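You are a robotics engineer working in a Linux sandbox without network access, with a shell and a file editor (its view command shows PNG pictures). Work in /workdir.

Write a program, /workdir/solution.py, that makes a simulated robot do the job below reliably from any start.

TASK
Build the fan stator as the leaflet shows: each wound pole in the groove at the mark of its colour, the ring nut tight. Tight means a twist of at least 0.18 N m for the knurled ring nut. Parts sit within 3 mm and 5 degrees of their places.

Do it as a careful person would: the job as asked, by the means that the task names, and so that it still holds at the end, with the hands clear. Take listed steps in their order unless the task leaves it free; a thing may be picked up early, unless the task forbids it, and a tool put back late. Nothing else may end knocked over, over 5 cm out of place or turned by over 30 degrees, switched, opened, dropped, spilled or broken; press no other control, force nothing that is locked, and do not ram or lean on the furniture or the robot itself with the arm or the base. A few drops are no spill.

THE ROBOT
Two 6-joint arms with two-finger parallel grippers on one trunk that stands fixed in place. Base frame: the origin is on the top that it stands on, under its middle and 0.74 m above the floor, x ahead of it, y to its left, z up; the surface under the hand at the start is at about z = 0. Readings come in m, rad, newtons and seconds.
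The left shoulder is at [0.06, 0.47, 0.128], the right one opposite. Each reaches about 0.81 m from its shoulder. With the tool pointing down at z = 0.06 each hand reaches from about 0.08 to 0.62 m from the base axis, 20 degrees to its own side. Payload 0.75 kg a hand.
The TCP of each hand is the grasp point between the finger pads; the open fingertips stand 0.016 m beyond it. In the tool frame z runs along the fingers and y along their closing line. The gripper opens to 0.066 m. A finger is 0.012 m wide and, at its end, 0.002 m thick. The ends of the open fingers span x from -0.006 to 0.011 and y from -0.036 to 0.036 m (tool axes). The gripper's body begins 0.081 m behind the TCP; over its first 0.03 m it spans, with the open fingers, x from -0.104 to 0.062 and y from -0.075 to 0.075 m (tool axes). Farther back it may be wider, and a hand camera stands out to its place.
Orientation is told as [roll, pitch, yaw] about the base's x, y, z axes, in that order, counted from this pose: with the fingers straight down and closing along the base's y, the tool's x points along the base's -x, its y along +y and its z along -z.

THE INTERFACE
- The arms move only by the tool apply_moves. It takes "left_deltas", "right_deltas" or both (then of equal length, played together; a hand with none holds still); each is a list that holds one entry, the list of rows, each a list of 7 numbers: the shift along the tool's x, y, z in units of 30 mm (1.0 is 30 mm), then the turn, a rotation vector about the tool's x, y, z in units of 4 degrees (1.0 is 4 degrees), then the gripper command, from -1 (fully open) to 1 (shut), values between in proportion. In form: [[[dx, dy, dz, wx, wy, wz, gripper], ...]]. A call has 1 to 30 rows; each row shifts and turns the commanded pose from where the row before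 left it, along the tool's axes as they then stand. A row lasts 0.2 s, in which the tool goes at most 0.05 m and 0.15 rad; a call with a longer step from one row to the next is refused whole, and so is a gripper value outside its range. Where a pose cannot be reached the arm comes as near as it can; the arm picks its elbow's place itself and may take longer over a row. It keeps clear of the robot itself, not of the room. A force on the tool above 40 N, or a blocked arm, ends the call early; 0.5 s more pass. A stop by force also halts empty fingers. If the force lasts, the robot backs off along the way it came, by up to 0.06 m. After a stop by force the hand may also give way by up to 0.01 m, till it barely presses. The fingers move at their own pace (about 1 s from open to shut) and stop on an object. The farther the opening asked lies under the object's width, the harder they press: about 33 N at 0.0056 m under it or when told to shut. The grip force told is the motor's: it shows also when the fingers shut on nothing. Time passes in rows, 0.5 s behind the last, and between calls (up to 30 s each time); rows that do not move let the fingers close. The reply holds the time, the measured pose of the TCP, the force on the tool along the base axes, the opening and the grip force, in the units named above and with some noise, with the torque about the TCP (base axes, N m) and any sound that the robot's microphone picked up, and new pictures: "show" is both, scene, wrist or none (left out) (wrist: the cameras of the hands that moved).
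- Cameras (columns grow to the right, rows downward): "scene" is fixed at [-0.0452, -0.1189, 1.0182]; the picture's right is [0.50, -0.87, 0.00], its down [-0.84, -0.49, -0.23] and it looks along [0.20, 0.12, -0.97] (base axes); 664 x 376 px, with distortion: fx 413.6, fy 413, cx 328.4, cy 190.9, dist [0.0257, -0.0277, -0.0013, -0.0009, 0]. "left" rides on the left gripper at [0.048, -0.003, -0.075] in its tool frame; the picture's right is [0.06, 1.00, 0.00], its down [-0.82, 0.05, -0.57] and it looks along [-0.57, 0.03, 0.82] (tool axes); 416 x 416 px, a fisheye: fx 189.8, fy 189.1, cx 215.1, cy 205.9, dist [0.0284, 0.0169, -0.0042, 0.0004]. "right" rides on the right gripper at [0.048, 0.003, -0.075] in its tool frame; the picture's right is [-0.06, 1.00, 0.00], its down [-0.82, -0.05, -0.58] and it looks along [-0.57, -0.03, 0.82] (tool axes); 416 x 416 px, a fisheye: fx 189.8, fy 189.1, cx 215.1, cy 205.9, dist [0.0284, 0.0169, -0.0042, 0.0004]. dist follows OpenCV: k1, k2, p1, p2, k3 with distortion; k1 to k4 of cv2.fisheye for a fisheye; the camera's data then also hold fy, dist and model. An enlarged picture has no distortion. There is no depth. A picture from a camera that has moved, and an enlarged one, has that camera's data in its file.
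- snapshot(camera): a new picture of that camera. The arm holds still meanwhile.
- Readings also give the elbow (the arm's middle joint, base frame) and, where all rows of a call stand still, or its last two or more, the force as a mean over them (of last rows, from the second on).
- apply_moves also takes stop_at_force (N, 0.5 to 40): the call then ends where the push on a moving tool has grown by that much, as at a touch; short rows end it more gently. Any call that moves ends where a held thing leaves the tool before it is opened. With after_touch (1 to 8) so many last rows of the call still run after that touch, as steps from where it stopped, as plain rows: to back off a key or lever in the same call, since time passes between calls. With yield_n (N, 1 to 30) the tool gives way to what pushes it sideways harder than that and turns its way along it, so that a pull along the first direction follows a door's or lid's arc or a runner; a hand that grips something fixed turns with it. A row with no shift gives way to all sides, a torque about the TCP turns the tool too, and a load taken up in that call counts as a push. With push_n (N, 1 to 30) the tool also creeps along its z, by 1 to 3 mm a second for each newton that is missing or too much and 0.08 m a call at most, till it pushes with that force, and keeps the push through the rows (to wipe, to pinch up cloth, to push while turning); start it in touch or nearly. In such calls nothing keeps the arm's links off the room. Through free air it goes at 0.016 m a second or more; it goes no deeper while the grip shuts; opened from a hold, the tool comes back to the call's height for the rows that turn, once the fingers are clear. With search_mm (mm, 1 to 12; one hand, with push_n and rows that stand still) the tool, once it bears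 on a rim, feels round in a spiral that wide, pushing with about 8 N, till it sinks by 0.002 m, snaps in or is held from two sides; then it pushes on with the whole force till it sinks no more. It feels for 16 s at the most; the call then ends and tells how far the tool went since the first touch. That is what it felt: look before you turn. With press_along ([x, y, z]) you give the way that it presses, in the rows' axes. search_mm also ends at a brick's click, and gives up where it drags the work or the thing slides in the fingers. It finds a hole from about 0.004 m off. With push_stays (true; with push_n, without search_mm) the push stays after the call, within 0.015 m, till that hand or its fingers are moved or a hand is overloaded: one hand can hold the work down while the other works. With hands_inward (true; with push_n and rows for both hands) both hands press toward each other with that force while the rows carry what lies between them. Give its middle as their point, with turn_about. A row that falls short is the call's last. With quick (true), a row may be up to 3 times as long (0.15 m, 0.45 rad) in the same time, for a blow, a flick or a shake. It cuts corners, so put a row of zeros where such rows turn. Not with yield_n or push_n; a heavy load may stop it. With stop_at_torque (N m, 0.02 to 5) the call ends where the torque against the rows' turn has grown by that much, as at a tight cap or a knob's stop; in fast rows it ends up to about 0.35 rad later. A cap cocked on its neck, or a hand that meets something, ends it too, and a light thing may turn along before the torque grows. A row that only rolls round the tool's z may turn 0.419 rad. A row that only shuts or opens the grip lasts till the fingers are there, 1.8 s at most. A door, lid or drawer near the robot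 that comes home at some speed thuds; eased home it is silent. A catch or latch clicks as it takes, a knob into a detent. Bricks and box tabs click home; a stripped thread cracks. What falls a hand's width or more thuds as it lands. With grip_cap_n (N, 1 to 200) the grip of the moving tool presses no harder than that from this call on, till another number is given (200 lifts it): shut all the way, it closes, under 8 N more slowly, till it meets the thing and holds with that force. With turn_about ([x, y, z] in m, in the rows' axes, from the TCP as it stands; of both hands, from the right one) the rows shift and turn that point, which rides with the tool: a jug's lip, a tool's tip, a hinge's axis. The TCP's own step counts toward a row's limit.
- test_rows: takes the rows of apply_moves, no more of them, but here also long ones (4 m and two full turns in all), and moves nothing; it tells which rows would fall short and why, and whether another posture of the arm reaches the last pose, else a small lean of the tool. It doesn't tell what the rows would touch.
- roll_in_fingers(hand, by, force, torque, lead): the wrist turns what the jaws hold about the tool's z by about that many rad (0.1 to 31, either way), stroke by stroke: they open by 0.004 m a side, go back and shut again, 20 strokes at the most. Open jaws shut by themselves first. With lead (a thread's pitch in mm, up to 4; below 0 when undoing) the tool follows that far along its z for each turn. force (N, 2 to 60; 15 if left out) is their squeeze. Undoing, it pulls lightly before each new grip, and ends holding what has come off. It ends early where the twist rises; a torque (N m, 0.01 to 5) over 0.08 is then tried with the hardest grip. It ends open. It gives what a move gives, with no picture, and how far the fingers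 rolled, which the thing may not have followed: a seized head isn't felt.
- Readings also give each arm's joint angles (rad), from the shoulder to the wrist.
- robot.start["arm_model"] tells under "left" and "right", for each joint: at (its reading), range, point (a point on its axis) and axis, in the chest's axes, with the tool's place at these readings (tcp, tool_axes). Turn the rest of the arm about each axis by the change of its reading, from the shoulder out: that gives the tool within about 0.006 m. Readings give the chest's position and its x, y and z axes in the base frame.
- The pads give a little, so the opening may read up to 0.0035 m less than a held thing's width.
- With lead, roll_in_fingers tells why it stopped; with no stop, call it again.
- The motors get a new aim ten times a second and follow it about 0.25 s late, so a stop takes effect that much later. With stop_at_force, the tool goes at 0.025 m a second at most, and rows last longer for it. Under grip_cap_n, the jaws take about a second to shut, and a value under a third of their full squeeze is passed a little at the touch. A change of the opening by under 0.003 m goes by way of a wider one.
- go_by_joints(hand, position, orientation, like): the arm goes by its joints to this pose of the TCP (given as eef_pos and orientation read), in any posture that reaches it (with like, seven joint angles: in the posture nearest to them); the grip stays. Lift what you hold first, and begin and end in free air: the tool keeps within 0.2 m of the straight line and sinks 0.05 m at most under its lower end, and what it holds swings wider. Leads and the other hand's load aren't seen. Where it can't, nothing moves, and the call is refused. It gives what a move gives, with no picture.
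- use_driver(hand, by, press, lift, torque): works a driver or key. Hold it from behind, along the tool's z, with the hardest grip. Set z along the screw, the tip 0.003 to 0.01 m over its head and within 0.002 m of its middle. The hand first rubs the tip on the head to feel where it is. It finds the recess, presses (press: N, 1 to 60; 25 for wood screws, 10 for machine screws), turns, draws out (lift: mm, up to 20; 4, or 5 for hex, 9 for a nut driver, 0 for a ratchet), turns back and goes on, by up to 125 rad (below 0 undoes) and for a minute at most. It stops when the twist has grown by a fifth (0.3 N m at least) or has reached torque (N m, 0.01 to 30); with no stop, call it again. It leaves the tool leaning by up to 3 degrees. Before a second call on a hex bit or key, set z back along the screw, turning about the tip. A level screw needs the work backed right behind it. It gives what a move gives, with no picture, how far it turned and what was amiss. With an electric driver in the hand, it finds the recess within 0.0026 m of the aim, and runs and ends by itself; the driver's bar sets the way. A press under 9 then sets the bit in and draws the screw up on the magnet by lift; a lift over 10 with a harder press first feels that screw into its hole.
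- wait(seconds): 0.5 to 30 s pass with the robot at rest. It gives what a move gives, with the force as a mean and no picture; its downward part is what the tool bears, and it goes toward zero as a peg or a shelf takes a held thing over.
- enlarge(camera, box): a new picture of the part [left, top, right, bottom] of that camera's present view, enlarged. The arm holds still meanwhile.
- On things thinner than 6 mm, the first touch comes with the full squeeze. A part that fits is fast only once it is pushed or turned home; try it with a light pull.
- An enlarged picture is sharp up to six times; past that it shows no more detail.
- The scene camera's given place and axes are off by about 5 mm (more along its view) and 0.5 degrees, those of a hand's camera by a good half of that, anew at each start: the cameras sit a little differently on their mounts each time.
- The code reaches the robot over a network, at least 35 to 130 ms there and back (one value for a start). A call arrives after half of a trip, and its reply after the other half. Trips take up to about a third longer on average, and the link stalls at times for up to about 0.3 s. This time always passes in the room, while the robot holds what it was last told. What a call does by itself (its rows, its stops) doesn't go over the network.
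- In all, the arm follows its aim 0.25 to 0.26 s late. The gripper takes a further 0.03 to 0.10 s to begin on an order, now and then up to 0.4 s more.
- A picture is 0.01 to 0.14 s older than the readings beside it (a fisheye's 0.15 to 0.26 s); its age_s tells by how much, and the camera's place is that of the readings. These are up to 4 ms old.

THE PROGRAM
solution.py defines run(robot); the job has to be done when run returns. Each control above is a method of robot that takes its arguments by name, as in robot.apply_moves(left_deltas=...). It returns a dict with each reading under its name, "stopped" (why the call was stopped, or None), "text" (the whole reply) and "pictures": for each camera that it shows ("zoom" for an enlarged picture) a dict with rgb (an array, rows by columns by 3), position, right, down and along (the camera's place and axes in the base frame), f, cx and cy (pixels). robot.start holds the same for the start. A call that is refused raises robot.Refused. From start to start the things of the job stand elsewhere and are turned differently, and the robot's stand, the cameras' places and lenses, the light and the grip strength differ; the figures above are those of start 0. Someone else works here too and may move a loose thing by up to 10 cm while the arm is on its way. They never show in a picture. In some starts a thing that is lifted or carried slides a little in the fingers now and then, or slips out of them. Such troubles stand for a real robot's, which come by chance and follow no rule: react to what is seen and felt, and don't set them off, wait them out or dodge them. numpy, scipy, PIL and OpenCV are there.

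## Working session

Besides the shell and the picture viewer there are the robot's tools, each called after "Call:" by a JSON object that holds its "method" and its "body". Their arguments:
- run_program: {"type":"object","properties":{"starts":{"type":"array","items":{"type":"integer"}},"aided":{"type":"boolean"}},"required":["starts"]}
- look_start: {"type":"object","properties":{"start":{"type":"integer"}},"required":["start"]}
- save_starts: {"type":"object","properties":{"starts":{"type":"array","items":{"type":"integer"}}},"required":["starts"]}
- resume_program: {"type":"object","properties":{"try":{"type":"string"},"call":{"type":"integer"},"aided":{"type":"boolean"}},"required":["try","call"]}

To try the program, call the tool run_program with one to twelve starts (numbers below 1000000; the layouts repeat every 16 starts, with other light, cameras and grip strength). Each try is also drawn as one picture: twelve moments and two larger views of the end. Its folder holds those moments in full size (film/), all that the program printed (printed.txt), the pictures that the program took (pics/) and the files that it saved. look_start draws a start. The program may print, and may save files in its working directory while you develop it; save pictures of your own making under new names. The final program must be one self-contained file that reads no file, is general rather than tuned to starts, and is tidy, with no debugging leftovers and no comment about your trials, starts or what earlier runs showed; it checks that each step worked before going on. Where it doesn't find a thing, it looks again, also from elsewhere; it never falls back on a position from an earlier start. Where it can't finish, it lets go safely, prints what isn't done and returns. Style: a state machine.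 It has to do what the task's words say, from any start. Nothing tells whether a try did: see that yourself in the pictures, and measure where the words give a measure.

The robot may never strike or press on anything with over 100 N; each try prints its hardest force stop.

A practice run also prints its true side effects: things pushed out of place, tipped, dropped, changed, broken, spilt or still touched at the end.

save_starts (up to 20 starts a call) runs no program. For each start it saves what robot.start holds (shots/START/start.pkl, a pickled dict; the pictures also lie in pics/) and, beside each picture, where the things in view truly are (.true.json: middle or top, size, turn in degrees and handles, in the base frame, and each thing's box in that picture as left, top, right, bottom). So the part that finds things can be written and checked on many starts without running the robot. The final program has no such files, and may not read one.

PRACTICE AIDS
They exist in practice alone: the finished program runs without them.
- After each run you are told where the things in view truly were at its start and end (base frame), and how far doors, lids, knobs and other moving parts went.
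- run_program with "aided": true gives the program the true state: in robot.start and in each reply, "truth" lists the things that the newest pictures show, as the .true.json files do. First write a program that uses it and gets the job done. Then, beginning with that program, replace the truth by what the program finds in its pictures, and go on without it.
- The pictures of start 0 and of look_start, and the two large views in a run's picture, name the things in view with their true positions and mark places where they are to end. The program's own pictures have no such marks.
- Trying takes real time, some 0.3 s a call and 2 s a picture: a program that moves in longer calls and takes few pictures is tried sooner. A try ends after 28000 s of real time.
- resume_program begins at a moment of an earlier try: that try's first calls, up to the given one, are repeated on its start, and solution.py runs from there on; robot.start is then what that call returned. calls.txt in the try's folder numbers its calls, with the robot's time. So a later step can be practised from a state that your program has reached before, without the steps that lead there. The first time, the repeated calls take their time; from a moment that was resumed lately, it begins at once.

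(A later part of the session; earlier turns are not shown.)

```bash
cd /workdir && cat src/e_arm.py src/f_calibration.py
```

```text
# ---------------------------------------------------------------- one arm: geometry, motion and camera

UPPER_ARM, FOREARM, HAND = np.array([0.0595, 0.0, 0.3]), 0.3, 0.1997
JOINTS = [0, 1, 3, 4, 5, 6]
WIDEST, FINGERTIPS = 66 * MM, np.array([3.3, 0, 16.3]) * MM
DRAW_BACK, HOVER, LIFT = 25 * MM, 40 * MM, 60 * MM
# By how many rad weight (for each metre of reach) and friction keep each joint off its command.
SAG, FRICTION = np.array([0, 0.042, 0.022, 0, 0, 0]), np.array([0.003, 0.016, 0.009, 0.003, 0.005, 0.003])


class Halted(Exception):
    """An arm could not go where it was sent."""


def spin(axis, angles):
    cross = np.cross(np.eye(3), axis)
    angles = np.asarray(angles)[..., None, None]
    return np.eye(3) + np.sin(angles) * cross + (1 - np.cos(angles)) * (cross @ cross)


class Arm(Eye):
    """Joint angles here are the readings plus measured offsets; the tool's frame lies between the fingertips."""

    def __init__(self, robot, side):
        super().__init__(robot, side)
        model = robot.start["arm_model"][side]
        self.outward = 1 if side == "left" else -1
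        self.shoulder = np.add(model["point"][1], robot.start["chest position"])
        self.signs = np.where([1, 0, 0, 1, 0, 1], -self.outward, 1.0)
        self.limits = np.array(model["range"])[JOINTS].T + [[0.12], [-0.12]]
        self.limits[0, [2, 4]] = 0.45, 0.2
        self.offsets, self.bias, self.tips = np.zeros(6), np.zeros(6), FINGERTIPS
        self.opening_asked, self.load = WIDEST, None
        self.read(robot.start)
        self.command = self.reading.copy()
        self.mount = self.mount_given = inverse(self.tcp(self.joints)) @ self.place

    def links(self, joints):
        """Axes of upper arm and forearm, and the TCP's frame, for one or many postures."""
        q = np.moveaxis(np.asarray(joints) * self.signs, -1, 0)
        upper = spin(Z, q[0]) @ spin(Y, q[1])
        fore = upper @ spin(Y, q[2])
        tcp = np.zeros(q.shape[1:] + (4, 4))
        tcp[..., :3, :3], tcp[..., 3, 3] = fore @ spin(Z, q[3]) @ spin(Y, q[4]) @ spin(Z, q[5]), 1
        tcp[..., :3, 3] = self.shoulder + upper @ UPPER_ARM + fore[..., 2] * FOREARM + tcp[..., :3, 2] * HAND
        return upper, fore, tcp

    def tcp(self, joints):
        return self.links(joints)[2]

    def forward(self, joints):
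        return self.tcp(joints) @ shift(self.tips)

    def solve_tcp(self, tcp):
        """Joint angles, elbow up, for one or many frames of the TCP; not a number where out of reach."""
        x, y, z = np.moveaxis(tcp[..., :3, 3] - tcp[..., :3, 2] * HAND - self.shoulder, -1, 0)
        length, crook = norm(UPPER_ARM), np.arctan2(UPPER_ARM[0], UPPER_ARM[2])
        cosine = (x * x + y * y + z * z - length ** 2 - FOREARM ** 2) / (2 * length * FOREARM)
        bend = np.arccos(np.where(np.abs(cosine) < 1, cosine, np.nan))
        waist = np.arctan2(y, x)
        lean = np.arctan2(np.hypot(x, y), z) - np.arctan2(FOREARM * np.sin(bend), length + FOREARM * np.cos(bend))
        wrist = spin(Y, -lean - bend) @ spin(Z, -waist) @ tcp[..., :3, :3]
        return self.signs * np.stack([waist, lean - crook, bend + crook, np.arctan2(wrist[..., 1, 2], wrist[..., 0, 2]),
                                      np.arccos(np.clip(wrist[..., 2, 2], -1, 1)),
                                      np.arctan2(wrist[..., 2, 1], -wrist[..., 2, 0])], -1)

    def solve(self, tool):
        return self.solve_tcp(tool @ shift(-self.tips))

    def allows(self, joints, spare=0.0):
        return ((joints > self.limits[0] + spare) & (joints < self.limits[1] - spare)).all(-1)

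    def stages(self, tool):
        """The tool's frames at a grasp, drawn back from it, hovering over it, and with the part lifted.

        Near the arm's foot the raised tool leans, so that the wrist moves out and the elbow doesn't swing back.
        """
        back = tool @ shift(-DRAW_BACK * Z)
        frames = np.stack([tool, back, shift(HOVER * Z) @ back, shift(LIFT * Z) @ tool], -3)
        wrist = (tool[..., :3, 3] - (HAND + self.tips[2]) * tool[..., :3, 2] - self.shoulder) * (1, 1, 0)
        lean = np.cross(Z, unit(wrist)) * np.clip((0.26 - norm(wrist)) / HAND, 0, 0.4)[..., None]
        leaning = Rotation.from_rotvec(lean).as_matrix() if lean.size else np.eye(3)
        frames[..., 2:, :3, :3] = (leaning @ tool[..., :3, :3])[..., None, :, :]
        return frames

    @property
    def joints(self):
        return self.reading + self.offsets

    @property
    def tool(self):
        return self.forward(self.joints)

    @property
    def camera(self):
        return self.tcp(self.joints) @ self.mount

    def screens(self):
        return [(fingers(self.opening + 0.5 * MM), inverse(self.camera) @ self.tool)]

    def read(self, reply):
        side = self.name
        rotation = Rotation.from_euler("xyz", reply[side + "_orientation"]).as_matrix() @ TOOL_DOWN
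        told = np.array(reply[side + "_joint angles"])[JOINTS]
        finer = wrapped(self.solve_tcp(pose(rotation, reply[side + "_eef_pos"])) - told)
        self.reading = told + finer if np.abs(finer).max() < 0.02 else told
        self.opening, self.torque = reply[side + "_opening"], np.array(reply[side + "_wrist_torque"])
        if self.load:
            self.load.frame = self.tool @ self.load.hold

    def play(self, rows, **options):
        """Plays rows of six numbers; returns why the arm stopped early, or None."""
        grip = np.clip(1 - 2 * self.opening_asked / WIDEST, -1, 1)
        rows = np.c_[rows, np.full(len(rows), grip)].round(9).tolist()
        reply = self.robot.apply_moves(**{self.name + "_deltas": [rows]}, **options)
        self.read(reply)
        return reply["stopped"] or ("out of reach" if "out of reach" in reply["text"] else None)

    def send(self, commands):
        """Goes through commanded joint angles, with rows put in wherever a step is longer than a row may be."""
        ends = np.vstack([self.command, commands])
        frames = self.tcp(ends)
        steps = np.array([difference(b, a) for a, b in zip(frames, frames[1:])])
        counts = np.maximum(norm(steps[:, :3]) / 0.046, norm(steps[:, 3:]) / 0.14).astype(int) + 1
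        ends = np.vstack([ends[:1]] + [np.linspace(a, b, n + 1)[1:] for a, b, n in zip(ends, ends[1:], counts)])
        frames = self.tcp(ends)
        steps = [inverse(a) @ b for a, b in zip(frames, frames[1:])]
        rows = [np.r_[s[:3, 3] / 0.03, turn_vector(s[:3, :3]) / (4 * DEG)] for s in steps]
        for first in range(0, len(rows), 30):
            stopped = self.play(rows[first:first + 30])
            self.command = ends[1:][first:first + 30][-1]
            if stopped or np.abs(self.reading - self.command).max() > 0.15:
                self.synchronise()
                raise Halted(stopped or "the arm fell short")

    def synchronise(self):
        """Stays in place and makes the commanded pose known exactly."""
        self.command = self.reading - self.lag(self.joints, 0)
        tcp = self.tcp(self.command)
        with contextlib.suppress(self.robot.Refused):
            self.read(self.robot.go_by_joints(
                hand=self.name, position=tcp[:3, 3].tolist(), like=np.insert(self.command, 2, 0).tolist(),
                orientation=Rotation.from_matrix(tcp[:3, :3] @ TOOL_DOWN).as_euler("xyz").tolist()))

    def timed(self, path, stride):
        """Rows along a path of postures, at most stride (m) each, that start and end gently."""
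        fine = np.vstack([np.linspace(a, b, 12, endpoint=False) for a, b in zip(path, path[1:])] + [path[-1]])
        frames = self.tcp(fine)
        turns = np.arccos(np.clip((np.einsum("nij,nij->n", frames[1:, :3, :3], frames[:-1, :3, :3]) - 1) / 2, -1, 1))
        cost = np.max([norm(np.diff(frames[:, :3, 3], axis=0)) / stride, turns / min(0.135, 5 * stride),
                       np.abs(np.diff(fine, axis=0)).max(1) / 0.16], axis=0)
        done = np.r_[0, np.cumsum(cost + 1e-9)]
        count = int(done[-1]) + 2
        speeds = np.minimum(np.minimum(np.arange(count), np.arange(count)[::-1]) + 0.5, 1)
        marks = np.cumsum(speeds) / speeds.sum() * done[-1]
        return np.stack([np.interp(marks, done, column) for column in fine.T], -1)

    def lag(self, joints, directions):
        """By how much weight and friction leave each joint off its command after a move in these directions."""
        reach = norm((self.tcp(joints)[:3, 3] - self.shoulder)[:2])
        return SAG * (reach + 0.05) - FRICTION * directions + self.bias

    def follow(self, path, stride=0.045, free=True):
        """Goes through the postures with commands that lead each joint by its friction; learns in free air."""
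        wanted = self.timed(np.vstack([self.joints, path]), stride)
        lag, anchor, directions = self.reading - self.command, self.joints, np.zeros(6)
        commands = []
        for joints in wanted:
            moving = np.abs(joints - anchor) > 0.002
            directions = np.where(moving, np.sign(joints - anchor), directions)
            anchor = np.where(moving, joints, anchor)
            commands.append(joints - self.offsets - np.where(directions, self.lag(joints, directions), lag))
        self.send(commands + commands[-1:] * (2 if stride > 0.02 else 1))
        if free:
            self.bias += np.where(directions, 0.3 * np.clip(self.joints - wanted[-1], -0.01, 0.01), 0)

    def glide(self, goal, stride=0.012, free=True):
        """Takes the tool along the straight line to a frame."""
        start = self.tool
        step = difference(goal, start)
        shares = np.linspace(0, 1, int(norm(step[:3]) / 0.01 + norm(step[3:]) / 0.1) + 2)[1:]
        path = self.solve(np.array([nudged(start, step * share) for share in shares]))
        if not self.allows(path, -0.1).all():
            raise Halted("out of reach")
        self.follow(path, stride, free)

    def land(self, goal, tolerance=1.5 * MM):
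        """Comes to a nearby frame with a small run-up of every joint, so that friction acts alike each time."""
        joints, directions = self.solve(goal), np.array([1, 1, -1, 1, 1, 1])
        if not self.allows(joints, -0.1):
            raise Halted("out of reach")
        for _ in range(3):
            if norm(self.tool[:3, 3] - goal[:3, 3]) < tolerance and np.abs(self.joints - joints).max() < 0.03:
                return
            final = joints - self.offsets - self.lag(joints, directions)
            self.send([final - directions * (2 * FRICTION + 0.01) * share for share in (1, 1, 0.6, 0.35, 0.2, 0.1, 0.05, 0)])
            self.bias += 0.7 * np.clip(self.joints - joints, -0.015, 0.015)

    def close_in(self, goal):
        """Comes to a frame close to things, and puts right what friction has left over."""
        for tolerance in (0.8 * MM, 1.6 * MM, 2.5 * MM):
            if norm(self.tool[:3, 3] - goal[:3, 3]) > tolerance:
                self.glide(goal, 0.005, free=False)

    def rise_to(self, height):
        """Raises the tool straight up, if it is lower, and leans it where the arm's reach ends."""
        start, toward = self.tool, np.cross(Z, unit((self.shoulder - self.tool[:3, 3]) * (1, 1, 0)))
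        if height > start[2, 3]:
            goals = [nudged(start, np.r_[0, 0, height - start[2, 3], toward * lean * DEG]) for lean in (0, 10, -10, 20, -20, 30)]
            self.glide(next((goal for goal in goals if self.allows(self.solve(goal), -0.1)), start), 0.007, free=False)

    def grip(self, opening, **options):
        self.opening_asked = opening
        self.play([np.zeros(6)], **options)

    def take(self, part, hold):
        self.load, part.hold, part.seat = part, hold, None

    def let_go(self, opening):
        if self.load:
            self.load.hold = self.load = None
        if self.opening_asked != opening:
            self.grip(opening)

    def press(self, force, rows=6, **options):
        """Pushes straight down with this force."""
        self.play([np.zeros(6)] * rows, push_n=force, press_along=(-self.tool[2, :3]).tolist(), **options)
        self.synchronise()

    def roll(self, angle, stride, **options):
        """Turns the last joint alone, clockwise as seen from behind; returns why it stopped early, or None."""
        count = int(abs(angle) / stride) + 1
        for first in range(0, count, 30):
            rows = min(30, count - first)
            stopped = self.play([np.r_[np.zeros(5), angle / count / (4 * DEG)]] * rows, **options)
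            self.command = self.command + np.r_[np.zeros(5), angle * rows / count * self.signs[5]]
            if stopped or "push_n" in options:
                self.synchronise()
            if stopped:
                return stopped
        return None

    def sightlines(self, point, distance, leans):
        """Tool frames all round, leaning by these degrees about x and y, from which the camera looks at the point."""
        sight = self.mount[:3, :3] @ (0, -np.sin(15 * DEG), np.cos(15 * DEG))
        focus = shift(self.tips - self.mount[:3, 3] - distance * sight)
        return np.array([tool_down(yaw * DEG, point) @ pose(turn(np.r_[lean, 0] * DEG)) @ focus
                         for yaw in range(0, 360, 20) for lean in leans])

    def find_fingertips(self):
        """Measures where the open fingertips are; returns whether they showed clearly."""
        view = self.close_up(self.tool[:3, 3], 45 * MM)
        fit = Fit(view, fingers(self.opening, 0.5))
        frame = fit.refine(fit.slide(inverse(self.camera) @ self.tool, 6 * MM), (12, 8, 6, 4, 3, 2), (0.01, 0.003))
        tips = (self.mount @ frame)[:3, 3]
        if fit.quality < 0.4 or norm(tips - self.tips) > 10 * MM:
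            return False
        self.tips = tips
        return True
# ---------------------------------------------------------------- the hub as the yardstick of both arms

class Calibration:
    """Finds the hub's place, the joints' offsets and the cameras' seats from pictures of the hub."""
    DOUBT = np.r_[0.03, 0.02, 0.02, 0.05, 0.05, 0.05, [0.003] * 3, [0.006] * 3]

    def __init__(self, arms, hub):
        self.arms, self.hub, self.sightings = arms, hub, []
        self.values = np.zeros(24)

    def add(self, arm, seen):
        """Takes in a pose of the hub in the camera's frame."""
        self.sightings.append((self.arms.index(arm), arm.reading, seen))
        first = self.hub

        def settings(x):
            return x[:24].reshape(2, 12), nudged(first, np.r_[x[24:26], 0, 0, 0, x[26]])

        def misses(x):
            values, hub = settings(x)
            out = [(values / self.DOUBT).ravel(), x[24:]]
            for index, reading, frame in self.sightings:
                one = self.arms[index]
                camera = one.tcp(reading + values[index, :6]) @ nudged(one.mount_given, values[index, 6:])
                out.append(difference(camera @ frame, hub, 0.03 * Z) / np.repeat([1 * MM, 0.3 * DEG], 3))
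            return np.concatenate(out)

        x = least_squares(misses, np.r_[self.values, 0, 0, 0], loss="soft_l1", f_scale=2, x_scale=0.01, max_nfev=12).x
        values, self.hub = settings(x)
        self.values = x[:24]
        for one, value in zip(self.arms, values):
            one.offsets, one.mount = value[:6], nudged(one.mount_given, value[6:])
```

```bash
cd /workdir && cat src/g_bench.py
```

```text
# ---------------------------------------------------------------- what is on the bench, and what a hand may not touch

BOARD_TOP = 8 * MM
BOARD, PLATE = slab(-100, 100, 85, -20, 8), slab(-70, 70, 70, -20, 12)
# The leaflet's frame lies in the middle of its foot; it leans back along x.
LEAFLET = Shape([([(x, y, z) for x, z in ((-2, 0), (195, 0), (108, 268), (125, 268)) for y in (-212, 212)], NOTHING)], 1e4)
MAST = Shape([(prism(circle(52, 12), -20, 62), NOTHING), (prism(circle(38, 12), 0, 104), NOTHING),
              (np.vstack([prism(circle(23, 12), 89, 90), prism(circle(23, 12), 499, 500) - 145 * X]), NOTHING)], 1e4)
PEDESTAL = Shape([(prism(circle(112, 8), -20, 22), NOTHING), (prism(circle(62, 12), 0, 150), NOTHING)], 1e4)
# The robot's own guard keeps the commanded hand out of this shape round the arm's foot.
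GUARD = Shape([(prism([turn(Z * k * 90 * DEG)[:2, :2] @ (107, y) for k in range(4) for y in (-50, 50)], -20, 87), NOTHING),
               (prism(circle(75, 12), 0, 135), NOTHING)], 1e4)
# The wall with its window sill, the machine on the right and the tins at the back, from the middle of the bench.
ROOM = Shape([(block(-900, 900, 100, 0, 1500) + 750 * Y, NOTHING), (block(-900, 150, 100, 433, 467) + 680 * Y, NOTHING),
              (block(-900, 50, 100, 0, 1500) - 830 * Y, NOTHING), (block(320, 900, 900, 0, 130), NOTHING)], 1e4)


def box_points(xs, ys, zs, spacing):
    """Points on the faces of a box, all in mm."""
    axes = [np.linspace(a, b, int((b - a) / spacing) + 2) for a, b in (xs, ys, zs)]
    points = np.array(list(itertools.product(*axes)))
    return points[((points == points.min(0)) | (points == points.max(0))).any(1)]


def finger_points():
    """Points round one finger, from its tip upward, in mm."""
    sections = np.array([(0, 5, 0, 1.5), (46, 23, 2, 20), (64, 31, 2, 22), (97, 23, 2, 23)], float)
    points = []
    for up in (0, 3, 7, 12, 18, 25, 33, 43, 54, 66, 80):
        half, inner, outer = (np.interp(up, sections[:, 0], column) for column in sections.T[1:])
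        points += [(x, y, -up) for x in np.linspace(-half, half, 3 + int(half / 6)) for y in (inner, outer)]
    return np.array(points)


FINGER_POINTS = finger_points() * MM
BODY_POINTS = np.vstack([box_points((-27, 25), (-77, 77), (-121, -95), 20), box_points((33, 62), (-13, 13), (-106, -88), 16),
                         box_points((-124, -48), (-36, 36), (-164, -114), 27),
                         box_points((-48, 48), (-48, 48), (-246, -156), 50)]) * MM
ELBOW_POINTS = np.vstack([box_points((-15, 75), (-53, 53), (200, 308), 60),
                          [(x, y, 317) for x in range(-15, 76, 18) for y in (-47, 47)]]) * MM


def hand_points(opening):
    """Points on a hand, in the tool's frame, and the room that each is to keep."""
    finger = FINGER_POINTS + Y * opening / 2
    points = np.vstack([finger, finger * (1, -1, 1), BODY_POINTS])
    return points, np.minimum(1.5 * MM - 0.06 * points[:, 2], 8 * MM)


def rod_gap(points, start, end, radius):
    along = end - start
    share = np.clip(((points - start) * along).sum(-1) / (along * along).sum(-1), 0, 1)
    return norm(points - start - share[..., None] * along) - radius


class Part:
    """A pole, the ring or the nut: its pose on the bench, in the hand (hold) and on the hub (seat)."""

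    def __init__(self, kind, frame, seen_from):
        self.kind, self.name, self.frame, self.seen_from = kind, NAMES[kind], frame, seen_from
        self.hold = self.seat = None

    @property
    def shape(self):
        return SHAPES[self.kind]

    @property
    def middle(self):
        return apply(self.frame, self.shape.centre)


class Bench:
    """The robot's map of the bench."""
    CELL = 4 * MM
    GRID = raster(330, CELL) + (0.25, 0, 4 * MM)

    def __init__(self, arms, hub):
        self.arms, self.hub, self.parts, self.boards = arms, hub, [], []
        self.plate = np.eye(4)
        self.centre_on_hub()
        self.green, self.pale, self.olive = np.zeros((3,) + self.GRID.shape[:2], np.float32)

    def centre_on_hub(self):
        """Takes the hub's place as the middle of the bench, with the leaflet close behind it till that is seen."""
        self.middle = self.hub[:3, 3].copy()
        self.leaflet = shift(self.middle + 0.115 * X)

    def move_hub(self, hub):
        self.hub = hub
        for part in self.parts:
            if part.seat is not None:
                part.frame = hub @ part.seat

    def paint(self, view):
        """Notes from a wide picture where the bench is green, where a board or paper lies, and where the hub's plate."""
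        sight = self.GRID - view.frame[:3, 3]
        pixels = view.project(self.GRID)
        weight = np.float32((norm(sight) < 0.55) * view.inside(pixels, 12) * (unit(sight)[..., 2] / norm(sight)) ** 2)
        (warm, yellow), light = cv2.split(sample(view.chroma, pixels)), sample(view.rgb[..., 1], pixels)
        green = (warm < -0.04) & (np.abs(yellow - 0.045) < 0.05) & (light > 35)
        grey = ~green & (np.abs(warm) < 0.04) & (light > 0.6 * np.median(np.r_[light[green & (weight > 0)], 100]))
        self.green += weight * green
        self.pale += weight * (grey & (np.abs(yellow) < 0.04))
        self.olive += weight * (~green & (np.abs(warm) < 0.04) & (np.abs(yellow - 0.07) < 0.04))

    def rectangle(self, inside, outside, size, yaws, allowed):
        """The pose, and its score, at which a rectangle's rim best parts two kinds of cells."""
        local = raster(2 * int(norm(size) / 2 / self.CELL) + 11, self.CELL)
        found = []
        for yaw in yaws:
            beyond = (np.abs(local @ turn(Z * yaw))[..., :2] - np.array(size) / 2).max(-1)
            score = 0
            for cells, side in ((inside, -1), (outside, 1)):
                rim = np.clip(side * beyond / self.CELL + 0.5, 0, 1) * (np.abs(beyond) < 18 * MM)
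                score = score + cv2.filter2D(cells, -1, np.float32(rim / rim.sum() / 2), borderType=cv2.BORDER_CONSTANT)
            score = np.where(allowed, score, -1)
            found.append((score.max(), yaw, *self.GRID.reshape(-1, 3)[score.argmax(), :2]))
        score, yaw, x, y = max(found)
        return pose(turn(Z * yaw), (x, y, 0)), score

    def shares(self):
        """For each cell, from -1 to 1, how green it is and how pale."""
        seen = np.maximum(self.green + self.pale + self.olive, 1e-3)
        return (2 * self.green / seen - 1) * (seen > 1e-3), (self.pale - self.green) / seen

    def outline_leaflet(self):
        green, offset = self.shares()[0], self.GRID - self.middle
        ahead = (offset[..., 0] > 0.15) & (norm(offset) < 0.4)
        strip, score = self.rectangle(-green, green, (0.19, 0.42), np.arange(-24, 25, 1.5) * DEG, ahead)
        if score > 0.3:
            self.leaflet = strip @ shift(-0.095 * X)

    def outline_flats(self):
        (green, pale), offset = self.shares(), self.GRID - self.hub[:3, 3]
        plate = self.rectangle(-green, green, (0.14, 0.14), np.arange(0, 90, 3) * DEG, norm(offset) < 7 * MM)[0]
        self.plate = pose(self.hub[:3, :3].T @ plate[:3, :3])
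        behind = apply(inverse(self.leaflet), self.GRID)
        pale[(behind[..., 0] > 0) & (np.abs(behind[..., 1]) < 0.21 + behind[..., 0])] = 0
        self.boards = []
        for _ in range(2):
            board, fit = self.rectangle(pale, -pale, (0.2, 0.17), np.arange(0, 180, 2) * DEG, norm(offset) < 0.45)
            if fit > 0.45:
                self.boards.append(board)
                pale[norm(self.GRID - board[:3, 3]) < 0.13] = 0

    def flats(self):
        return [(PLATE, self.hub @ self.plate)] + [(BOARD, board) for board in self.boards]

    def obstacles(self, but=None):
        """Shapes with their poses, other than the flat things that parts lie on."""
        return ([(HUB, self.hub), (LEAFLET, self.leaflet), (ROOM, shift(self.middle)), (MAST, np.eye(4))]
                + [(PEDESTAL, shift(arm.shoulder * (1, 1, 0))) for arm in self.arms]
                + [(part.shape, part.frame) for part in self.parts if part is not but])

    def floor_gap(self, points):
        return np.min([points[..., 2]] + [shape.gap(apply(inverse(frame), points)) for shape, frame in self.flats()], 0)

    def gap(self, points, but=None):
        return np.min([shape.gap(apply(inverse(frame), points)) for shape, frame in self.obstacles(but)], 0)

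    def clearance(self, arm, joints, opening, but=None, load=None, floor=0.0, alone=False):
        """For each posture, the room to spare round the arm and the load's points.

        The floor counts as raised by floor; alone leaves the other arm out, as if it were parked.
        The elbow strays far less from its path than the hand, so its room counts fourfold.
        """
        upper, fore, tcp = arm.links(joints)
        tool = tcp @ shift(arm.tips)
        local, room = hand_points(opening)
        count = len(local)
        if load is not None:
            local, room = np.vstack([local, load]), np.r_[room, np.full(len(load), 3 * MM)]
        hand = local @ tool[:, :3, :3].swapaxes(1, 2) + tool[:, None, :3, 3]
        elbow = arm.shoulder + (upper @ UPPER_ARM)[:, None]
        outer = hand[:, (local[:, 2] < -0.07) & (local[:, 2] > -0.17)]
        own = np.minimum(rod_gap(outer, elbow, elbow + 0.22 * fore[:, None, :, 2], 0.022),
                         rod_gap(outer, arm.shoulder, elbow, 0.045))
        told = arm.forward(joints - arm.offsets)
        guarded = local[:count] @ told[:, :3, :3].swapaxes(1, 2) + (told[:, None, :3, 3] - arm.shoulder * (1, 1, 0))
        own = np.minimum(own.min(1), GUARD.gap(guarded).min(1) - 2 * MM)
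        bracket = arm.shoulder + ELBOW_POINTS @ upper.swapaxes(1, 2)
        forearm = elbow + np.linspace(0.06, 0.26, 5)[:, None] * fore[:, None, :, 2]
        points = np.concatenate([hand, bracket, forearm], 1)
        room = np.r_[room, np.full(len(ELBOW_POINTS), 6 * MM), np.full(5, 0.022)]
        gaps = [self.gap(points, but), self.floor_gap(points - floor * Z)]
        for other in self.arms:
            if other is not arm and not alone:
                axes, _, end = other.links(other.joints)
                chain = other.shoulder, other.shoulder + axes @ UPPER_ARM, *apply(end, [-HAND * Z, -0.05 * Z])
                gaps += [rod_gap(points, a, b, radius) for a, b, radius in zip(chain, chain[1:], (0.07, 0.06, 0.13))]
        worth = np.r_[np.ones(len(local)), np.full(len(ELBOW_POINTS), 4), np.ones(5)]
        return np.minimum(((np.min(gaps, 0) - room) * worth).min(1), own)

    def route(self, arm, goal, margin=0.012):
        """Postures that take the arm and its load clear of everything to the goal, or None."""
        part = arm.load
        load = part and apply(part.hold, part.shape.corners[::4])
        opening = max(arm.opening, arm.opening_asked)

        def spare(joints):
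            return self.clearance(arm, joints, opening, part, load, floor=0.045)

        def passable(a, b):
            joints = np.linspace(a, b, int(np.abs(b - a) @ (14, 14, 12, 7, 7, 4)) + 3)
            need = np.minimum(margin, np.minimum(*(end - 2 * MM + 5 * margin * np.abs(joints - q).max(1) for q, end in ends)))
            return all((spare(joints[k::3]) > need[k::3]).all() for k in (1, 2, 0))

        start = arm.joints
        ends = list(zip((start, goal), spare(np.array([start, goal]))))
        if passable(start, goal):
            return [goal]
        chance = np.random.default_rng(0)
        upward = np.array([0, -0.6, -0.4, 0, 0.5, 0])
        reached = [[start], [goal]]
        for size in np.linspace(0.1, 0.9, 60):
            via = start + (goal - start) * chance.uniform(-0.1, 1.1, 6) + size * (upward + chance.normal(0, 0.5, 6))
            if not arm.allows(via) or spare(via[None])[0] < margin:
                continue
            for side in (0, 1):
                if passable(reached[side][0], via):
                    for far in reached[1 - side][:5]:
                        if passable(via, far):
                            way = [far, via, goal] if side else [via, far, goal]
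                            return [q for q in way[:2] if q is not start and q is not goal] + [goal]
                    reached[side].append(via)
        return self.route(arm, goal, 0.003) if margin > 0.003 else None
```

```bash
cd /workdir && cat src/h_lookout.py
```

```text
# ---------------------------------------------------------------- keeping the map true

class Lookout:
    """Looks through the cameras and enters what they show in the map."""

    def __init__(self, bench):
        self.bench, self.poles = bench, PoleFinder()

    def screens(self, eye, point, but=None):
        """What may hide the surroundings of the point from the camera."""
        to_camera = inverse(eye.camera)
        return eye.screens() + [(part.shape, to_camera @ part.frame) for part in self.bench.parts
                                if part is not but and norm(part.middle - point) < 0.11]

    def sight_hub(self, eye):
        """The hub's pose in the camera's frame, or None; it may be some centimetres from where the map has it."""
        view = eye.close_up(self.bench.hub[:3, 3], 0.09)
        frame = view and hub_by_marks(view, inverse(view.frame) @ self.bench.hub)
        if frame is None:
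            return None
        fit = Fit(view, HUB, screens=self.screens(eye, self.bench.hub[:3, 3]))
        frame = fit.refine(frame)
        return frame if fit.quality > 0.3 and (view.frame @ frame)[2, 2] > np.cos(12 * DEG) else None

    def search_hub(self, eye):
        """Finds the hub anywhere in the middle of the bench; returns whether it did."""
        before = self.bench.hub
        view = eye.close_up(before[:3, 3], 0.24)
        if view is None:
            return False
        guess = guess_hub(view, before[:3, 3])
        self.bench.move_hub(max((guess @ pose(turn(Z * 120 * DEG * k)) for k in range(3)), key=lambda f: f[:, 0] @ before[:, 0]))
        seen = self.sight_hub(eye)
        if seen is None:
            self.bench.move_hub(before)
            return False
        hub, lens = eye.camera @ seen, eye.camera[:3, 3]
        foot = lens + (hub[:3, 3] - lens) * lens[2] / (lens[2] - hub[2, 3])
        self.bench.move_hub(pose(swing(hub[:3, 2], Z) @ hub[:3, :3], foot))
        return True

    def spot_hub(self, eye):
        """Finds a hub that has been pushed aside; returns whether it did."""
        seen = self.sight_hub(eye)
        if seen is not None:
            self.bench.move_hub(eye.camera @ seen)
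        return seen is not None

    def track_hub(self, eye):
        """Corrects the hub's pose from a close picture; returns whether the hub is about where it was."""
        view = eye.close_up(apply(self.bench.hub, DISC_TOP * Z), 0.076)
        if view is None:
            return False
        fit = Fit(view, HUB, screens=self.screens(eye, self.bench.hub[:3, 3]))
        frame = fit.slide(inverse(view.frame) @ self.bench.hub, 7 * MM)
        frame = fit.refine(frame, (9, 6, 4, 3, 2, 2), (0.004, 0.02))
        if fit.quality > 0.35:
            self.bench.move_hub(view.frame @ frame)
        return fit.quality > 0.35

    def part_fit(self, eye, part):
        """A fit for a close picture of the part, and the reaches that narrow it down; None where it's out of sight."""
        view = eye.close_up(part.middle, part.shape.radius + 7 * MM)
        if view is None:
            return None, None
        screens = self.screens(eye, part.middle, part) + [(HUB_CORE, inverse(view.frame) @ self.bench.hub)]
        scale = view.focus[0] / norm(part.middle - view.frame[:3, 3]) * MM
        return Fit(view, part.shape, part.kind, screens), np.maximum(np.array([2, 1.5, 1.1, 0.8, 0.55, 0.4, 0.35]) * scale, 1.5)

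    def track(self, eye, part):
        """Corrects a part's pose from a close picture; returns whether the part is about where it was."""
        fit, reaches = self.part_fit(eye, part)
        if fit is None:
            return False
        frame = fit.refine(fit.slide(inverse(eye.camera) @ part.frame, 6 * MM), reaches)
        if fit.quality > 0.25:
            part.frame = eye.camera @ frame
        return fit.quality > 0.25

    def height_over(self, eye, part, seat):
        """How far above its seat a part shows in its groove or on the shaft; None where it doesn't show there."""
        before, base = part.frame, self.bench.hub @ seat
        part.frame = base @ shift(8 * MM * Z)
        fit, reaches = self.part_fit(eye, part)
        part.frame = before
        if fit is None:
            return None
        if part.shape is NUT:
            fit.shape = NUT_FACE
        frames = [inverse(eye.camera) @ base @ shift(height * MM * Z) for height in np.arange(-1.5, 20, 1.5)]
        play = raster(5, 0.4 * MM).reshape(-1, 3) @ frames[0][:3, :3].T
        scores = np.array([fit.scan(frame, play, reaches[4]) for frame in frames])
        level, move = np.unravel_index(scores.argmax(), scores.shape)
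        frame = eye.camera @ fit.refine(shift(play[move]) @ frames[level], reaches[3:], (0.001, 0.02))
        if fit.quality < (0.28 if part.shape is NUT else 0.22):
            return None
        part.frame = frame
        return (inverse(base) @ frame)[2, 3]

    def seatings(self, eye, parts):
        """For each of these fitted parts that shows, its height over its seat and its twist in the groove.

        The twist counts from that of most poles, since they hide the marks that tell how the hub is turned.
        """
        found = {}
        for part in parts:
            if part.shape is not POLE:
                height = self.height_over(eye, part, part.seat)
                if height is not None:
                    found[part] = height, 0.0
            elif self.track(eye, part):
                frame = inverse(self.bench.hub @ part.seat) @ part.frame
                found[part] = apply(frame, POLE.centre)[2] - POLE.centre[2], turn_vector(frame[:3, :3])[2]
        twists = [twist for part, (_, twist) in found.items() if part.shape is POLE]
        common = np.median(twists) if len(twists) > 4 else 0.0
        self.bench.hub = self.bench.hub @ pose(turn(Z * common))
        return {part: (height, twist - common * (part.shape is POLE)) for part, (height, twist) in found.items()}

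    def track_load(self, arm, doubt, guided=None):
        """Measures how the part sits in the fingers; returns whether it showed there.

        It counts as unmoved but for the doubt, or as guided to that pose, unless it fits clearly better otherwise.
        """
        part = arm.load
        fit, reaches = self.part_fit(arm, part)
        tool, pads = inverse(arm.camera) @ arm.tool, apply(inverse(part.hold), -3 * MM * Z)
        kept = fit.refine(tool @ part.hold, reaches[1:], (doubt, doubt / 0.05), pads)
        found = [(1.1 * fit.evidence, fit.quality, kept)]
        if guided is not None:
            frame = fit.refine(fit.slide(inverse(arm.camera) @ guided, 2 * MM), reaches[2:], (0.002, 0.02))
            found.append((1.25 * fit.evidence, fit.quality, frame))
        slides = np.array([(x, 0, z) for x in np.arange(-6, 6.1, 0.5) for z in np.arange(-3, 9, 1.5)]) * MM @ tool[:3, :3].T
        for angles in (np.arange(-9, 10, 3), np.r_[-48:-11:4, 12:49:4]):
            pivoted = [nudged(kept, np.r_[0, 0, 0, tool[:3, 1] * angle * DEG], pads) for angle in angles]
            scores = np.array([fit.scan(frame, slides, reaches[4]) for frame in pivoted])
            ranking = np.argsort(-scores.max(1))[:2]
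            for index in ranking:
                frame = fit.refine(shift(slides[scores[index].argmax()]) @ pivoted[index], reaches[2:], (0.003, 0.1), pads)
                found.append((fit.evidence, fit.quality, frame))
            if max(quality for _, quality, _ in found) > 0.27 and abs(angles[ranking[0]]) < 9:
                break
        _, quality, frame = max(found, key=lambda entry: entry[0])
        if quality > 0.18:
            part.hold = inverse(tool) @ frame
            part.frame = arm.tool @ part.hold
        return quality > 0.18

    def examine(self, eye, kind, point, known=None):
        """The pose of a part of this kind that lies near the point, or None."""
        view = eye.close_up(point, SHAPES[kind].radius + 12 * MM)
        if view is None:
            return None
        if kind in MARKS:
            frame, score = self.poles.find(view, kind, point, known)
            convincing = score > 0.8
        else:
            screens = eye.screens() + [(HUB_CORE, inverse(view.frame) @ self.bench.hub)]
            frame, score = find_round(view, SHAPES[kind], point, known, screens)
            convincing = score > (0.32 if kind == COPPER or known is not None or abs(frame[2, 2]) > 0.7 else 0.42)
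        if not convincing:
            return None
        corners = apply(frame, SHAPES[kind].corners)
        ground = DISC_TOP * (norm((corners - self.bench.hub[:3, 3])[:, :2]) < MARK_RADIUS)
        return frame if -0.015 < (corners[:, 2] - ground).min() < 0.07 else None

    def taken(self, part, frame):
        """Whether another part is where this pose would put the part."""
        return any(norm(apply(frame, part.shape.centre) - other.middle) < (20 if POLE in (part.shape, other.shape) else 8) * MM
                   for other in self.bench.parts if other is not part)

    def revisit(self, eye, part):
        """Examines a loose part anew; returns whether it is still there."""
        frame = self.examine(eye, part.kind, part.middle, part.frame)
        if frame is None or self.taken(part, frame):
            return self.track(eye, part)
        part.frame, part.seen_from = frame, norm(part.middle - eye.camera[:3, 3])
        return True

    def check_on(self, eye, part):
        """Brings the map up to date for a loose part and its surroundings."""
        near = [other for other in self.bench.parts
                if other is not part and other.seat is None and norm(other.middle - part.middle) < 0.075]
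        if not self.revisit(eye, part):
            self.bench.parts.remove(part)
        for other in near:
            self.revisit(eye, other)
        self.look(eye, 0.3)

    def strays(self, view, kind, reach):
        """Places on the bench or the hub where the picture has this kind's colour and the map has nothing."""
        bench, lens = self.bench, view.frame[:3, 3]
        masks = [(np.uint8((view.share(kind) > 0.5) & (norm(view.chroma) > 0.095)), 70)]
        if kind == COPPER and kind in self.missing():
            masks.append((np.uint8(view.share(BLACK) > 0.5), 700))
        known = [apply(part.frame, part.shape.centre + (part.shape.corners - part.shape.centre) * 1.2) for part in bench.parts
                 if part.seat is None or part.kind == kind or kind == COPPER or part.kind == YELLOW and kind == BRASS]
        known += [apply(bench.hub, mark + raster(3, 12 * MM).reshape(-1, 3)) for mark in MARK_PLACES]
        places = []
        for mask, least in masks:
            for corners in known:
                if apply(inverse(view.frame), corners)[:, 2].min() > 0:
                    cv2.fillConvexPoly(mask, cv2.convexHull(view.project(corners).round().astype(np.int32)), 0)
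            _, _, stats, middles = cv2.connectedComponentsWithStats(cv2.morphologyEx(mask, cv2.MORPH_CLOSE, np.ones((3, 3))))
            for area, pixel in sorted(zip(stats[1:, cv2.CC_STAT_AREA], middles[1:]), key=lambda blob: -blob[0])[:60]:
                ray = view.ray(pixel)
                for ground, radius in ((4 * MM, np.inf), (HUB_TOP, 0.06), (HUB_TOP + 17 * MM, 0.035)):
                    distance = (SHAPES[kind].centre[2] + ground - lens[2]) / min(ray[2], -1e-3)
                    point = lens + distance * ray
                    to_leaflet = inverse(bench.leaflet)
                    printed = LEAFLET.cast(apply(to_leaflet, lens), (to_leaflet[:3, :3] @ ray)[None])[0][0] < distance + 0.04
                    if (0 < distance < reach and least < area * (distance / view.focus[0] / MM) ** 2 < 4000 and not printed
                            and (np.abs(point - bench.middle)[:2] < (0.36, 0.62)).all()
                            and norm((point - bench.hub[:3, 3])[:2]) < radius):
                        places.append(point)
        return places

    def look(self, eye, reach=0.45):
        """Takes a wide picture and examines whatever the map doesn't explain or knows only from afar."""
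        view, parts = eye.snapshot(), self.bench.parts
        if isinstance(eye, Arm):
            self.bench.paint(view)
        for part in parts:
            if part.seat is None and part.hold is None and norm(part.middle - view.frame[:3, 3]) < part.seen_from - 0.12:
                self.revisit(eye, part)
        for kind in SHAPES:
            tried = []
            for point in self.strays(view, kind, reach):
                explained = [part.middle for part in parts if part.seat is None or kind not in self.missing()]
                if any(norm(point - other) < 28 * MM for other in tried + explained):
                    continue
                tried.append(point)
                frame = self.examine(eye, kind, point)
                if frame is not None:
                    self.enter(view, Part(kind, frame, norm(point - view.frame[:3, 3])))
        return view

    def enter(self, view, new):
        """Adds a part; where that makes one too many, the one that has left its place goes."""
        parts = self.bench.parts
        if self.taken(new, new.frame):
            return
        alike = [part for part in parts if part.kind == new.kind]
        if len(alike) == LEAFLET_STEPS.count(new.kind):
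            share = view.share(new.kind)

            def presence(part):
                pixels = view.project(part.middle + raster(12, 3 * MM))
                return sample(share, pixels).mean() + 0.1 * (1 - view.inside(pixels).mean()) + 0.3 * norm(part.middle - new.middle)

            parts.remove(min(alike, key=lambda part: presence(part) + (part.hold is not None)))
        parts.append(new)

    def missing(self):
        kinds = [part.kind for part in self.bench.parts]
        return [kind for kind in SHAPES if kinds.count(kind) < LEAFLET_STEPS.count(kind)]
```

```bash
cd /workdir && cat src/i_planner.py
```

```text
# ---------------------------------------------------------------- choosing grasps and moves

# How far above its seat each part leaves the fingers, and at what height it first meets the hub.
LET_GO = {POLE: 0.0, RING: 6.5 * MM, NUT: 13.5 * MM}
FIRST_TOUCH = {POLE: 20 * MM, RING: 25 * MM, NUT: 15 * MM}
# At this height a part is lined up; a pole then clears the bobbins of its neighbours.
LINE_UP = {POLE: 38 * MM, RING: 37 * MM, NUT: 27 * MM}
RING_SEAT, NUT_SEAT = HUB_TOP, HUB_TOP + 10 * MM
# A round part that lies upside down is turned over in two quarter turns, by way of a stand on its rim.
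TURNING_TILTS = (-49, 49, -131, 131, 180)
RIM_RESTS = [heading(yaw * DEG) for yaw in range(0, 360, 40)]

# A grasp's frame is the tool's in the part's; only a firm one serves for fitting the part to the hub.
Grasp = collections.namedtuple("Grasp", "frame width opening cost firm")
# A move takes the part to its seat, given in the hub's frame, or else to a stand on the bench.
Move = collections.namedtuple("Move", "cost arm part grasp stand seat")


def grasps_of(shape, centre, width, tilts, reaches, firm_tilt=-1, shun=None):
    """Grasps that close along the y of the frame centre, tilted about it, by (depth, rise, cost) of the fingertips."""
    grasps = []
    for flip, tilt, (depth, rise, extra), margin in itertools.product((0, np.pi), tilts, reaches, (14 * MM, 8 * MM)):
        frame = centre @ pose(turn(Y * tilt * DEG), rise * MM * Z) @ tool_down(flip, -depth * MM * Z)
        opening = min(width + margin, WIDEST)
        points = apply(inverse(frame), shape.points)
        if shun and shun.gap(apply(frame, fingers(width).corners)).min() < 2.6 * MM:
            continue
        if all(fingers(gap).gap(points).min() > 1.4 * MM for gap in (width + 4 * MM, opening)):
            firm = abs(tilt) <= firm_tilt and rise == 0
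            if firm and shape is NUT:
                frame = frame @ shift(FINGERTIPS * X)
            awkward = min(abs(tilt), 45) / 100 + 0.6 * (margin < 10 * MM) + 0.5 * (shape is POLE and firm and flip > 0)
            grasps.append(Grasp(frame, width, opening, extra + awkward, firm))
    return grasps


def all_grasps():
    """A pole is held by its terminal block or, only to shift it, over its body; ring and nut by their rims."""
    terminal, tilts, around = shift(np.array([47.4, 0, 38]) * MM), range(-90, 91, 15), range(0, 360, 15)
    reaches = [(5.5, 0, 0), (4.3, 0, 0.1), (3, 0, 0.2), (3, 2.5, 0.5), (0, 1.5, 0.8), (2, 5, 1.0)]
    plain = [(3, 0, 0.2), (0.5, 0, 0.5)]
    pole = (grasps_of(POLE, terminal, 11.6 * MM, tilts, reaches, 30, BOBBIN)
            + grasps_of(POLE, terminal @ pose(turn(Z * 90 * DEG)), 14 * MM, tilts, reaches, shun=BOBBIN)
            + grasps_of(POLE, pose(turn(X * 90 * DEG), np.array([46.5, 0, 22.5]) * MM), 45 * MM, around, plain)
            + grasps_of(POLE, pose(turn(Z * 90 * DEG), np.array([39.6, 0, 15]) * MM), 38.2 * MM, around, plain)
            + grasps_of(POLE, shift(np.array([30.3, 0, 15]) * MM), 17.8 * MM, range(-165, 0, 15), [(4, 0, 0.4), (2, 0, 0.7)]))
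    ring, nut = [], []
    for across in (turn(Z * yaw * DEG) for yaw in range(0, 180, 20)):
        ring += grasps_of(RING, pose(across, RING.centre), 54 * MM, (0, -15, 15, -30, 30) + TURNING_TILTS,
                          [(2, 0, 0), (0, 0, 0.4)], 15)
        nut += grasps_of(NUT, pose(across, NUT.centre), 27.8 * MM, (0, -30, 30) + TURNING_TILTS,
                         [(3, 0, 0), (0, 0, 0.4)], 0)
    return {POLE: pole, RING: ring, NUT: nut}


def resting(shape, up, yaw, spot):
    """The pose of a shape that rests on the spot with this direction of its own upward."""
    rotation = turn(Z * yaw) @ (swing(up, Z) if up[2] > -1 else turn(X * np.pi))
    return pose(rotation, spot - rotation @ shape.centre * (1, 1, 0) - Z * (shape.corners @ up).min())


def spun_like(frame, other):
    """The pose of a round part, spun about its own axis to be most like the other."""
    return pose(swing(other[:3, 2], frame[:3, 2]) @ other[:3, :3], frame[:3, 3])


def centred(hold, grasp):
    """A part's pose in the tool's frame once the closing fingers have pushed it to their middle."""
    return shift(-Y * apply(hold, grasp.frame[:3, 3])[1]) @ hold


class Planner:
    """Finds the next move: to the seat if one grasp serves at both ends, else by way of a stand on the bench."""

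    def __init__(self, bench, arms):
        self.bench, self.arms, self.grasps = bench, arms, all_grasps()
        self.failed = []

    def seats(self, kind):
        """The free places of this kind, each as the list of its poses in the hub's frame."""
        if kind not in MARKS:
            return [[pose(turn(Z * yaw * DEG), Z * (RING_SEAT if kind == COPPER else NUT_SEAT)) for yaw in range(0, 360, 30)]]
        taken = [part.seat for part in self.bench.parts if part.seat is not None]
        grooves = [pose(turn(Z * PITCH * k), DISC_TOP * Z) for k in range(MARKS.index(kind), GROOVES, 3)]
        return [[groove] for groove in grooves if not any(np.allclose(groove, seat) for seat in taken)]

    def stands(self, part, ups=(Z,)):
        """Poses in which the part can be put down on a free and flat spot, and what speaks against each."""
        bench = self.bench
        spots = (raster(31, 25 * MM) + bench.middle * (1, 1, 0)).reshape(-1, 3)
        spots = spots[(spots[:, 0] > 0.06) & (spots[:, 0] < bench.middle[0] + 0.12)]
        rim = np.array(circle(part.shape.radius + 4 * MM, 12)) @ np.eye(2, 3)
        heights = 20 * MM - bench.floor_gap(spots[:, None] + rim + 20 * MM * Z)
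        spots[:, 2] = heights.max(1)
        room = bench.gap(spots + 20 * MM * Z, part) - part.shape.radius
        chosen = (np.ptp(heights, axis=1) < 0.5 * MM) & (room > 12 * MM)
        costs = 2 * norm(spots - part.middle) + 2 * norm(spots - bench.middle) + 30 * np.maximum(0.04 - room, 0)
        chosen &= costs <= np.sort(np.r_[costs[chosen], np.full(1001, np.inf)])[1000 // len(ups)]
        turns = np.array([resting(part.shape, up, yaw * DEG, np.zeros(3)) for up in ups for yaw in range(0, 360, 30)])
        frames = np.repeat(turns[None], chosen.sum(), 0)
        frames[..., :3, 3] += spots[chosen, None]
        return frames.reshape(-1, 4, 4), np.repeat(costs[chosen], len(turns))

    def efforts(self, arm, frames, grasps):
        """For each pose of a part and each grasp, how awkward it is for the arm; infinite where out of reach."""
        tools = np.asarray(frames)[:, None] @ np.reshape([grasp.frame for grasp in grasps], (-1, 4, 4))
        lean = np.arccos(np.clip(-tools[..., 2, 2], -1, 1))
        costs = np.full(lean.shape, np.inf)
        near = (lean < 62 * DEG) & (norm(tools[..., :3, 3] - arm.shoulder) < 0.82)
        joints = arm.solve(arm.stages(tools[near]))
        room = np.minimum(joints - arm.limits[0], arm.limits[1] - joints).min((1, 2))
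        usable = (room > 0.03) & (np.ptp(joints, axis=1).max(1) < 0.7)
        costs[near] = np.where(usable, 1.5 * lean[near] ** 2 + 3 * np.maximum(0.3 - room, 0), np.inf)
        return costs

    def crowding(self, arm, part, frame, grasp, placing=False):
        """How little room the hand has for this grasp of the part at this pose; infinite where it has none."""
        joints = arm.solve(arm.stages(frame @ grasp.frame))
        floor = np.clip(self.bench.floor_gap(apply(frame, part.shape.corners)).min(), -4 * MM, 2 * MM)
        opening = min(grasp.opening, grasp.width + 8 * MM) if placing else grasp.opening
        spare = self.bench.clearance(arm, joints, opening, part, floor=floor, alone=True)
        return np.inf if spare.min() < 0 or spare[2:].min() < 4 * MM else max(0, 1 - spare.min() / (5 * MM))

    def allows(self, arm, part, frame, grasp):
        return np.isfinite(self.efforts(arm, [frame], [grasp])[0, 0]) and np.isfinite(self.crowding(arm, part, frame, grasp))

    def repeats(self, arm, tool):
        """How often the arm has failed at about this frame of the tool."""
        return sum(one is arm and norm(difference(tool, other) * np.repeat([15, 1], 3)) < 0.4 for one, other in self.failed)

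    def picks(self, arm, part, frame, firm):
        """The best grasps, with their costs, by which the arm can take the part from this pose."""
        grasps = [grasp for grasp in self.grasps[part.shape] if grasp.firm or not firm]
        costs = self.efforts(arm, [frame], grasps)[0] + [grasp.cost for grasp in grasps]
        picks, served = [], []
        for index in np.argsort(costs)[:np.isfinite(costs).sum()]:
            grasp = grasps[index]
            key = tuple(grasp.frame[:3, :3].round(2).ravel())
            cost = np.inf if key in served else costs[index] + self.crowding(arm, part, frame, grasp)
            if np.isfinite(cost):
                served.append(key)
                picks.append((cost + 1.5 * self.repeats(arm, frame @ grasp.frame), grasp))
        return picks

    def transfers(self, arm, part, picks, goals, costs=0.0):
        """Yields cost, grasp and the goal's number for the ways to put the part down, the likely best first."""
        totals = self.efforts(arm, goals, [grasp for _, grasp in picks]) + [cost for cost, _ in picks] + np.reshape(costs, (-1, 1))
        for index in np.argsort(totals, axis=None)[:min(np.isfinite(totals).sum(), 400)]:
            goal, pick = np.unravel_index(index, totals.shape)
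            cost = totals[goal, pick] + self.crowding(arm, part, goals[goal], picks[pick][1], placing=True)
            if np.isfinite(cost):
                yield cost, picks[pick][1], goal

    def release_poses(self, part, seats):
        return self.bench.hub @ shift(LET_GO[part.shape] * Z) @ np.array(seats)

    def direct(self, part, frame, places):
        """For each place, the best move of the part from this pose to it, or None."""
        picks = [(arm, self.picks(arm, part, frame, True)) for arm in self.arms]
        moves = []
        for seats in places:
            ways = [Move(cost, arm, part, grasp, None, seats[goal]) for arm, own in picks for cost, grasp, goal in
                    itertools.islice(self.transfers(arm, part, own, self.release_poses(part, seats)), 3)]
            moves.append(min(ways, key=lambda move: move.cost, default=None))
        return moves

    def staged(self, part, frame, places):
        """A move to an upright stand from which the part can go straight to one of the places, or None."""
        stands, costs = self.stands(part)
        firm = [grasp for grasp in self.grasps[part.shape] if grasp.firm and grasp.cost < 0.9]
        ends = self.release_poses(part, sum(places, []))
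        costs += np.min([(self.efforts(arm, stands, firm) + self.efforts(arm, ends, firm).min(0)
                          + [grasp.cost for grasp in firm]).min(1) for arm in self.arms], 0)
        return self.aside(part, frame, stands, costs, lambda stand: any(self.direct(part, stand, places)))

    def aside(self, part, frame, stands, costs, leads_on):
        """The best move to one of the stands that passes the test, or None."""
        moves = []
        for arm in self.arms:
            tried = []
            for cost, grasp, goal in self.transfers(arm, part, self.picks(arm, part, frame, False), stands, costs):
                if len(tried) == 8:
                    break
                if all(norm(difference(stands[goal], other) * np.repeat([20, 1], 3)) > 0.9 for other in tried):
                    tried.append(stands[goal])
                    if leads_on(stands[goal]):
                        moves.append(Move(cost, arm, part, grasp, stands[goal], None))
                        break
        return min(moves, key=lambda move: move.cost, default=None)

    def any_stand(self, arm, part, grasp):
        """A stand, upright if may be, for a part that the arm holds by this grasp, or None."""
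        for ups in ([Z], POLE_RESTS[1:]) if part.shape is POLE else ([Z], RIM_RESTS, [-Z]):
            stands, costs = self.stands(part, ups)
            for _, _, goal in self.transfers(arm, part, [(0, grasp)], stands, costs):
                if not self.repeats(arm, stands[goal] @ grasp.frame):
                    return stands[goal]
        return None

    def next_move(self, parts):
        """The next move toward the hub for one of these parts, all of one kind, or None."""
        places = self.seats(parts[0].kind)
        table = [self.direct(part, part.frame, places) for part in parts]
        pairings = [[row[k] for row, k in zip(table, order)] for order in itertools.permutations(range(len(places)), len(parts))]
        moves = min(pairings, key=lambda pairing: sum(move.cost if move else 8 for move in pairing))
        if any(moves):
            return min(filter(None, moves), key=lambda move: move.cost)
        for part in parts:
            move = self.staged(part, part.frame, places)
            if move:
                return move
        for part in parts:
            stands, costs = self.stands(part, POLE_RESTS if part.shape is POLE else RIM_RESTS + [Z])
            move = self.aside(part, part.frame, stands, costs, lambda stand: self.staged(part, stand, places))
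            if move:
                return move
        return None

    def hinders(self, other, parts):
        """Whether there would be a move for one of the parts if the other were not there."""
        self.bench.parts.remove(other)
        move = self.next_move(parts)
        self.bench.parts.append(other)
        return move is not None

    def clearing_move(self, parts):
        """A move that only takes a neighbour, or one of these parts, to a handier place; None if there is none."""
        gaps = {other: min(norm(other.middle - part.middle) for part in parts)
                for other in self.bench.parts if other.seat is None and other not in parts}
        near = sorted((other for other in gaps if gaps[other] < 0.17), key=gaps.get)
        in_the_way = [other for other in near[:4] if self.hinders(other, parts)]
        for part in in_the_way + parts + [other for other in near if gaps[other] < 0.075]:
            stands, costs = self.stands(part, POLE_RESTS if part.shape is POLE else [Z, -Z])
            places = stands[:, :3, 3]
            costs += 8 * np.min([np.abs(norm(places - arm.shoulder) - 0.38) for arm in self.arms], 0)
            costs += np.where(np.min([norm(places - one.middle) for one in parts], 0) < 0.14, 9, 0) + (stands[:, 2, 2] < 0.9)
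            move = self.aside(part, part.frame, stands, costs, lambda stand: True)
            if move:
                return move
        return None
```

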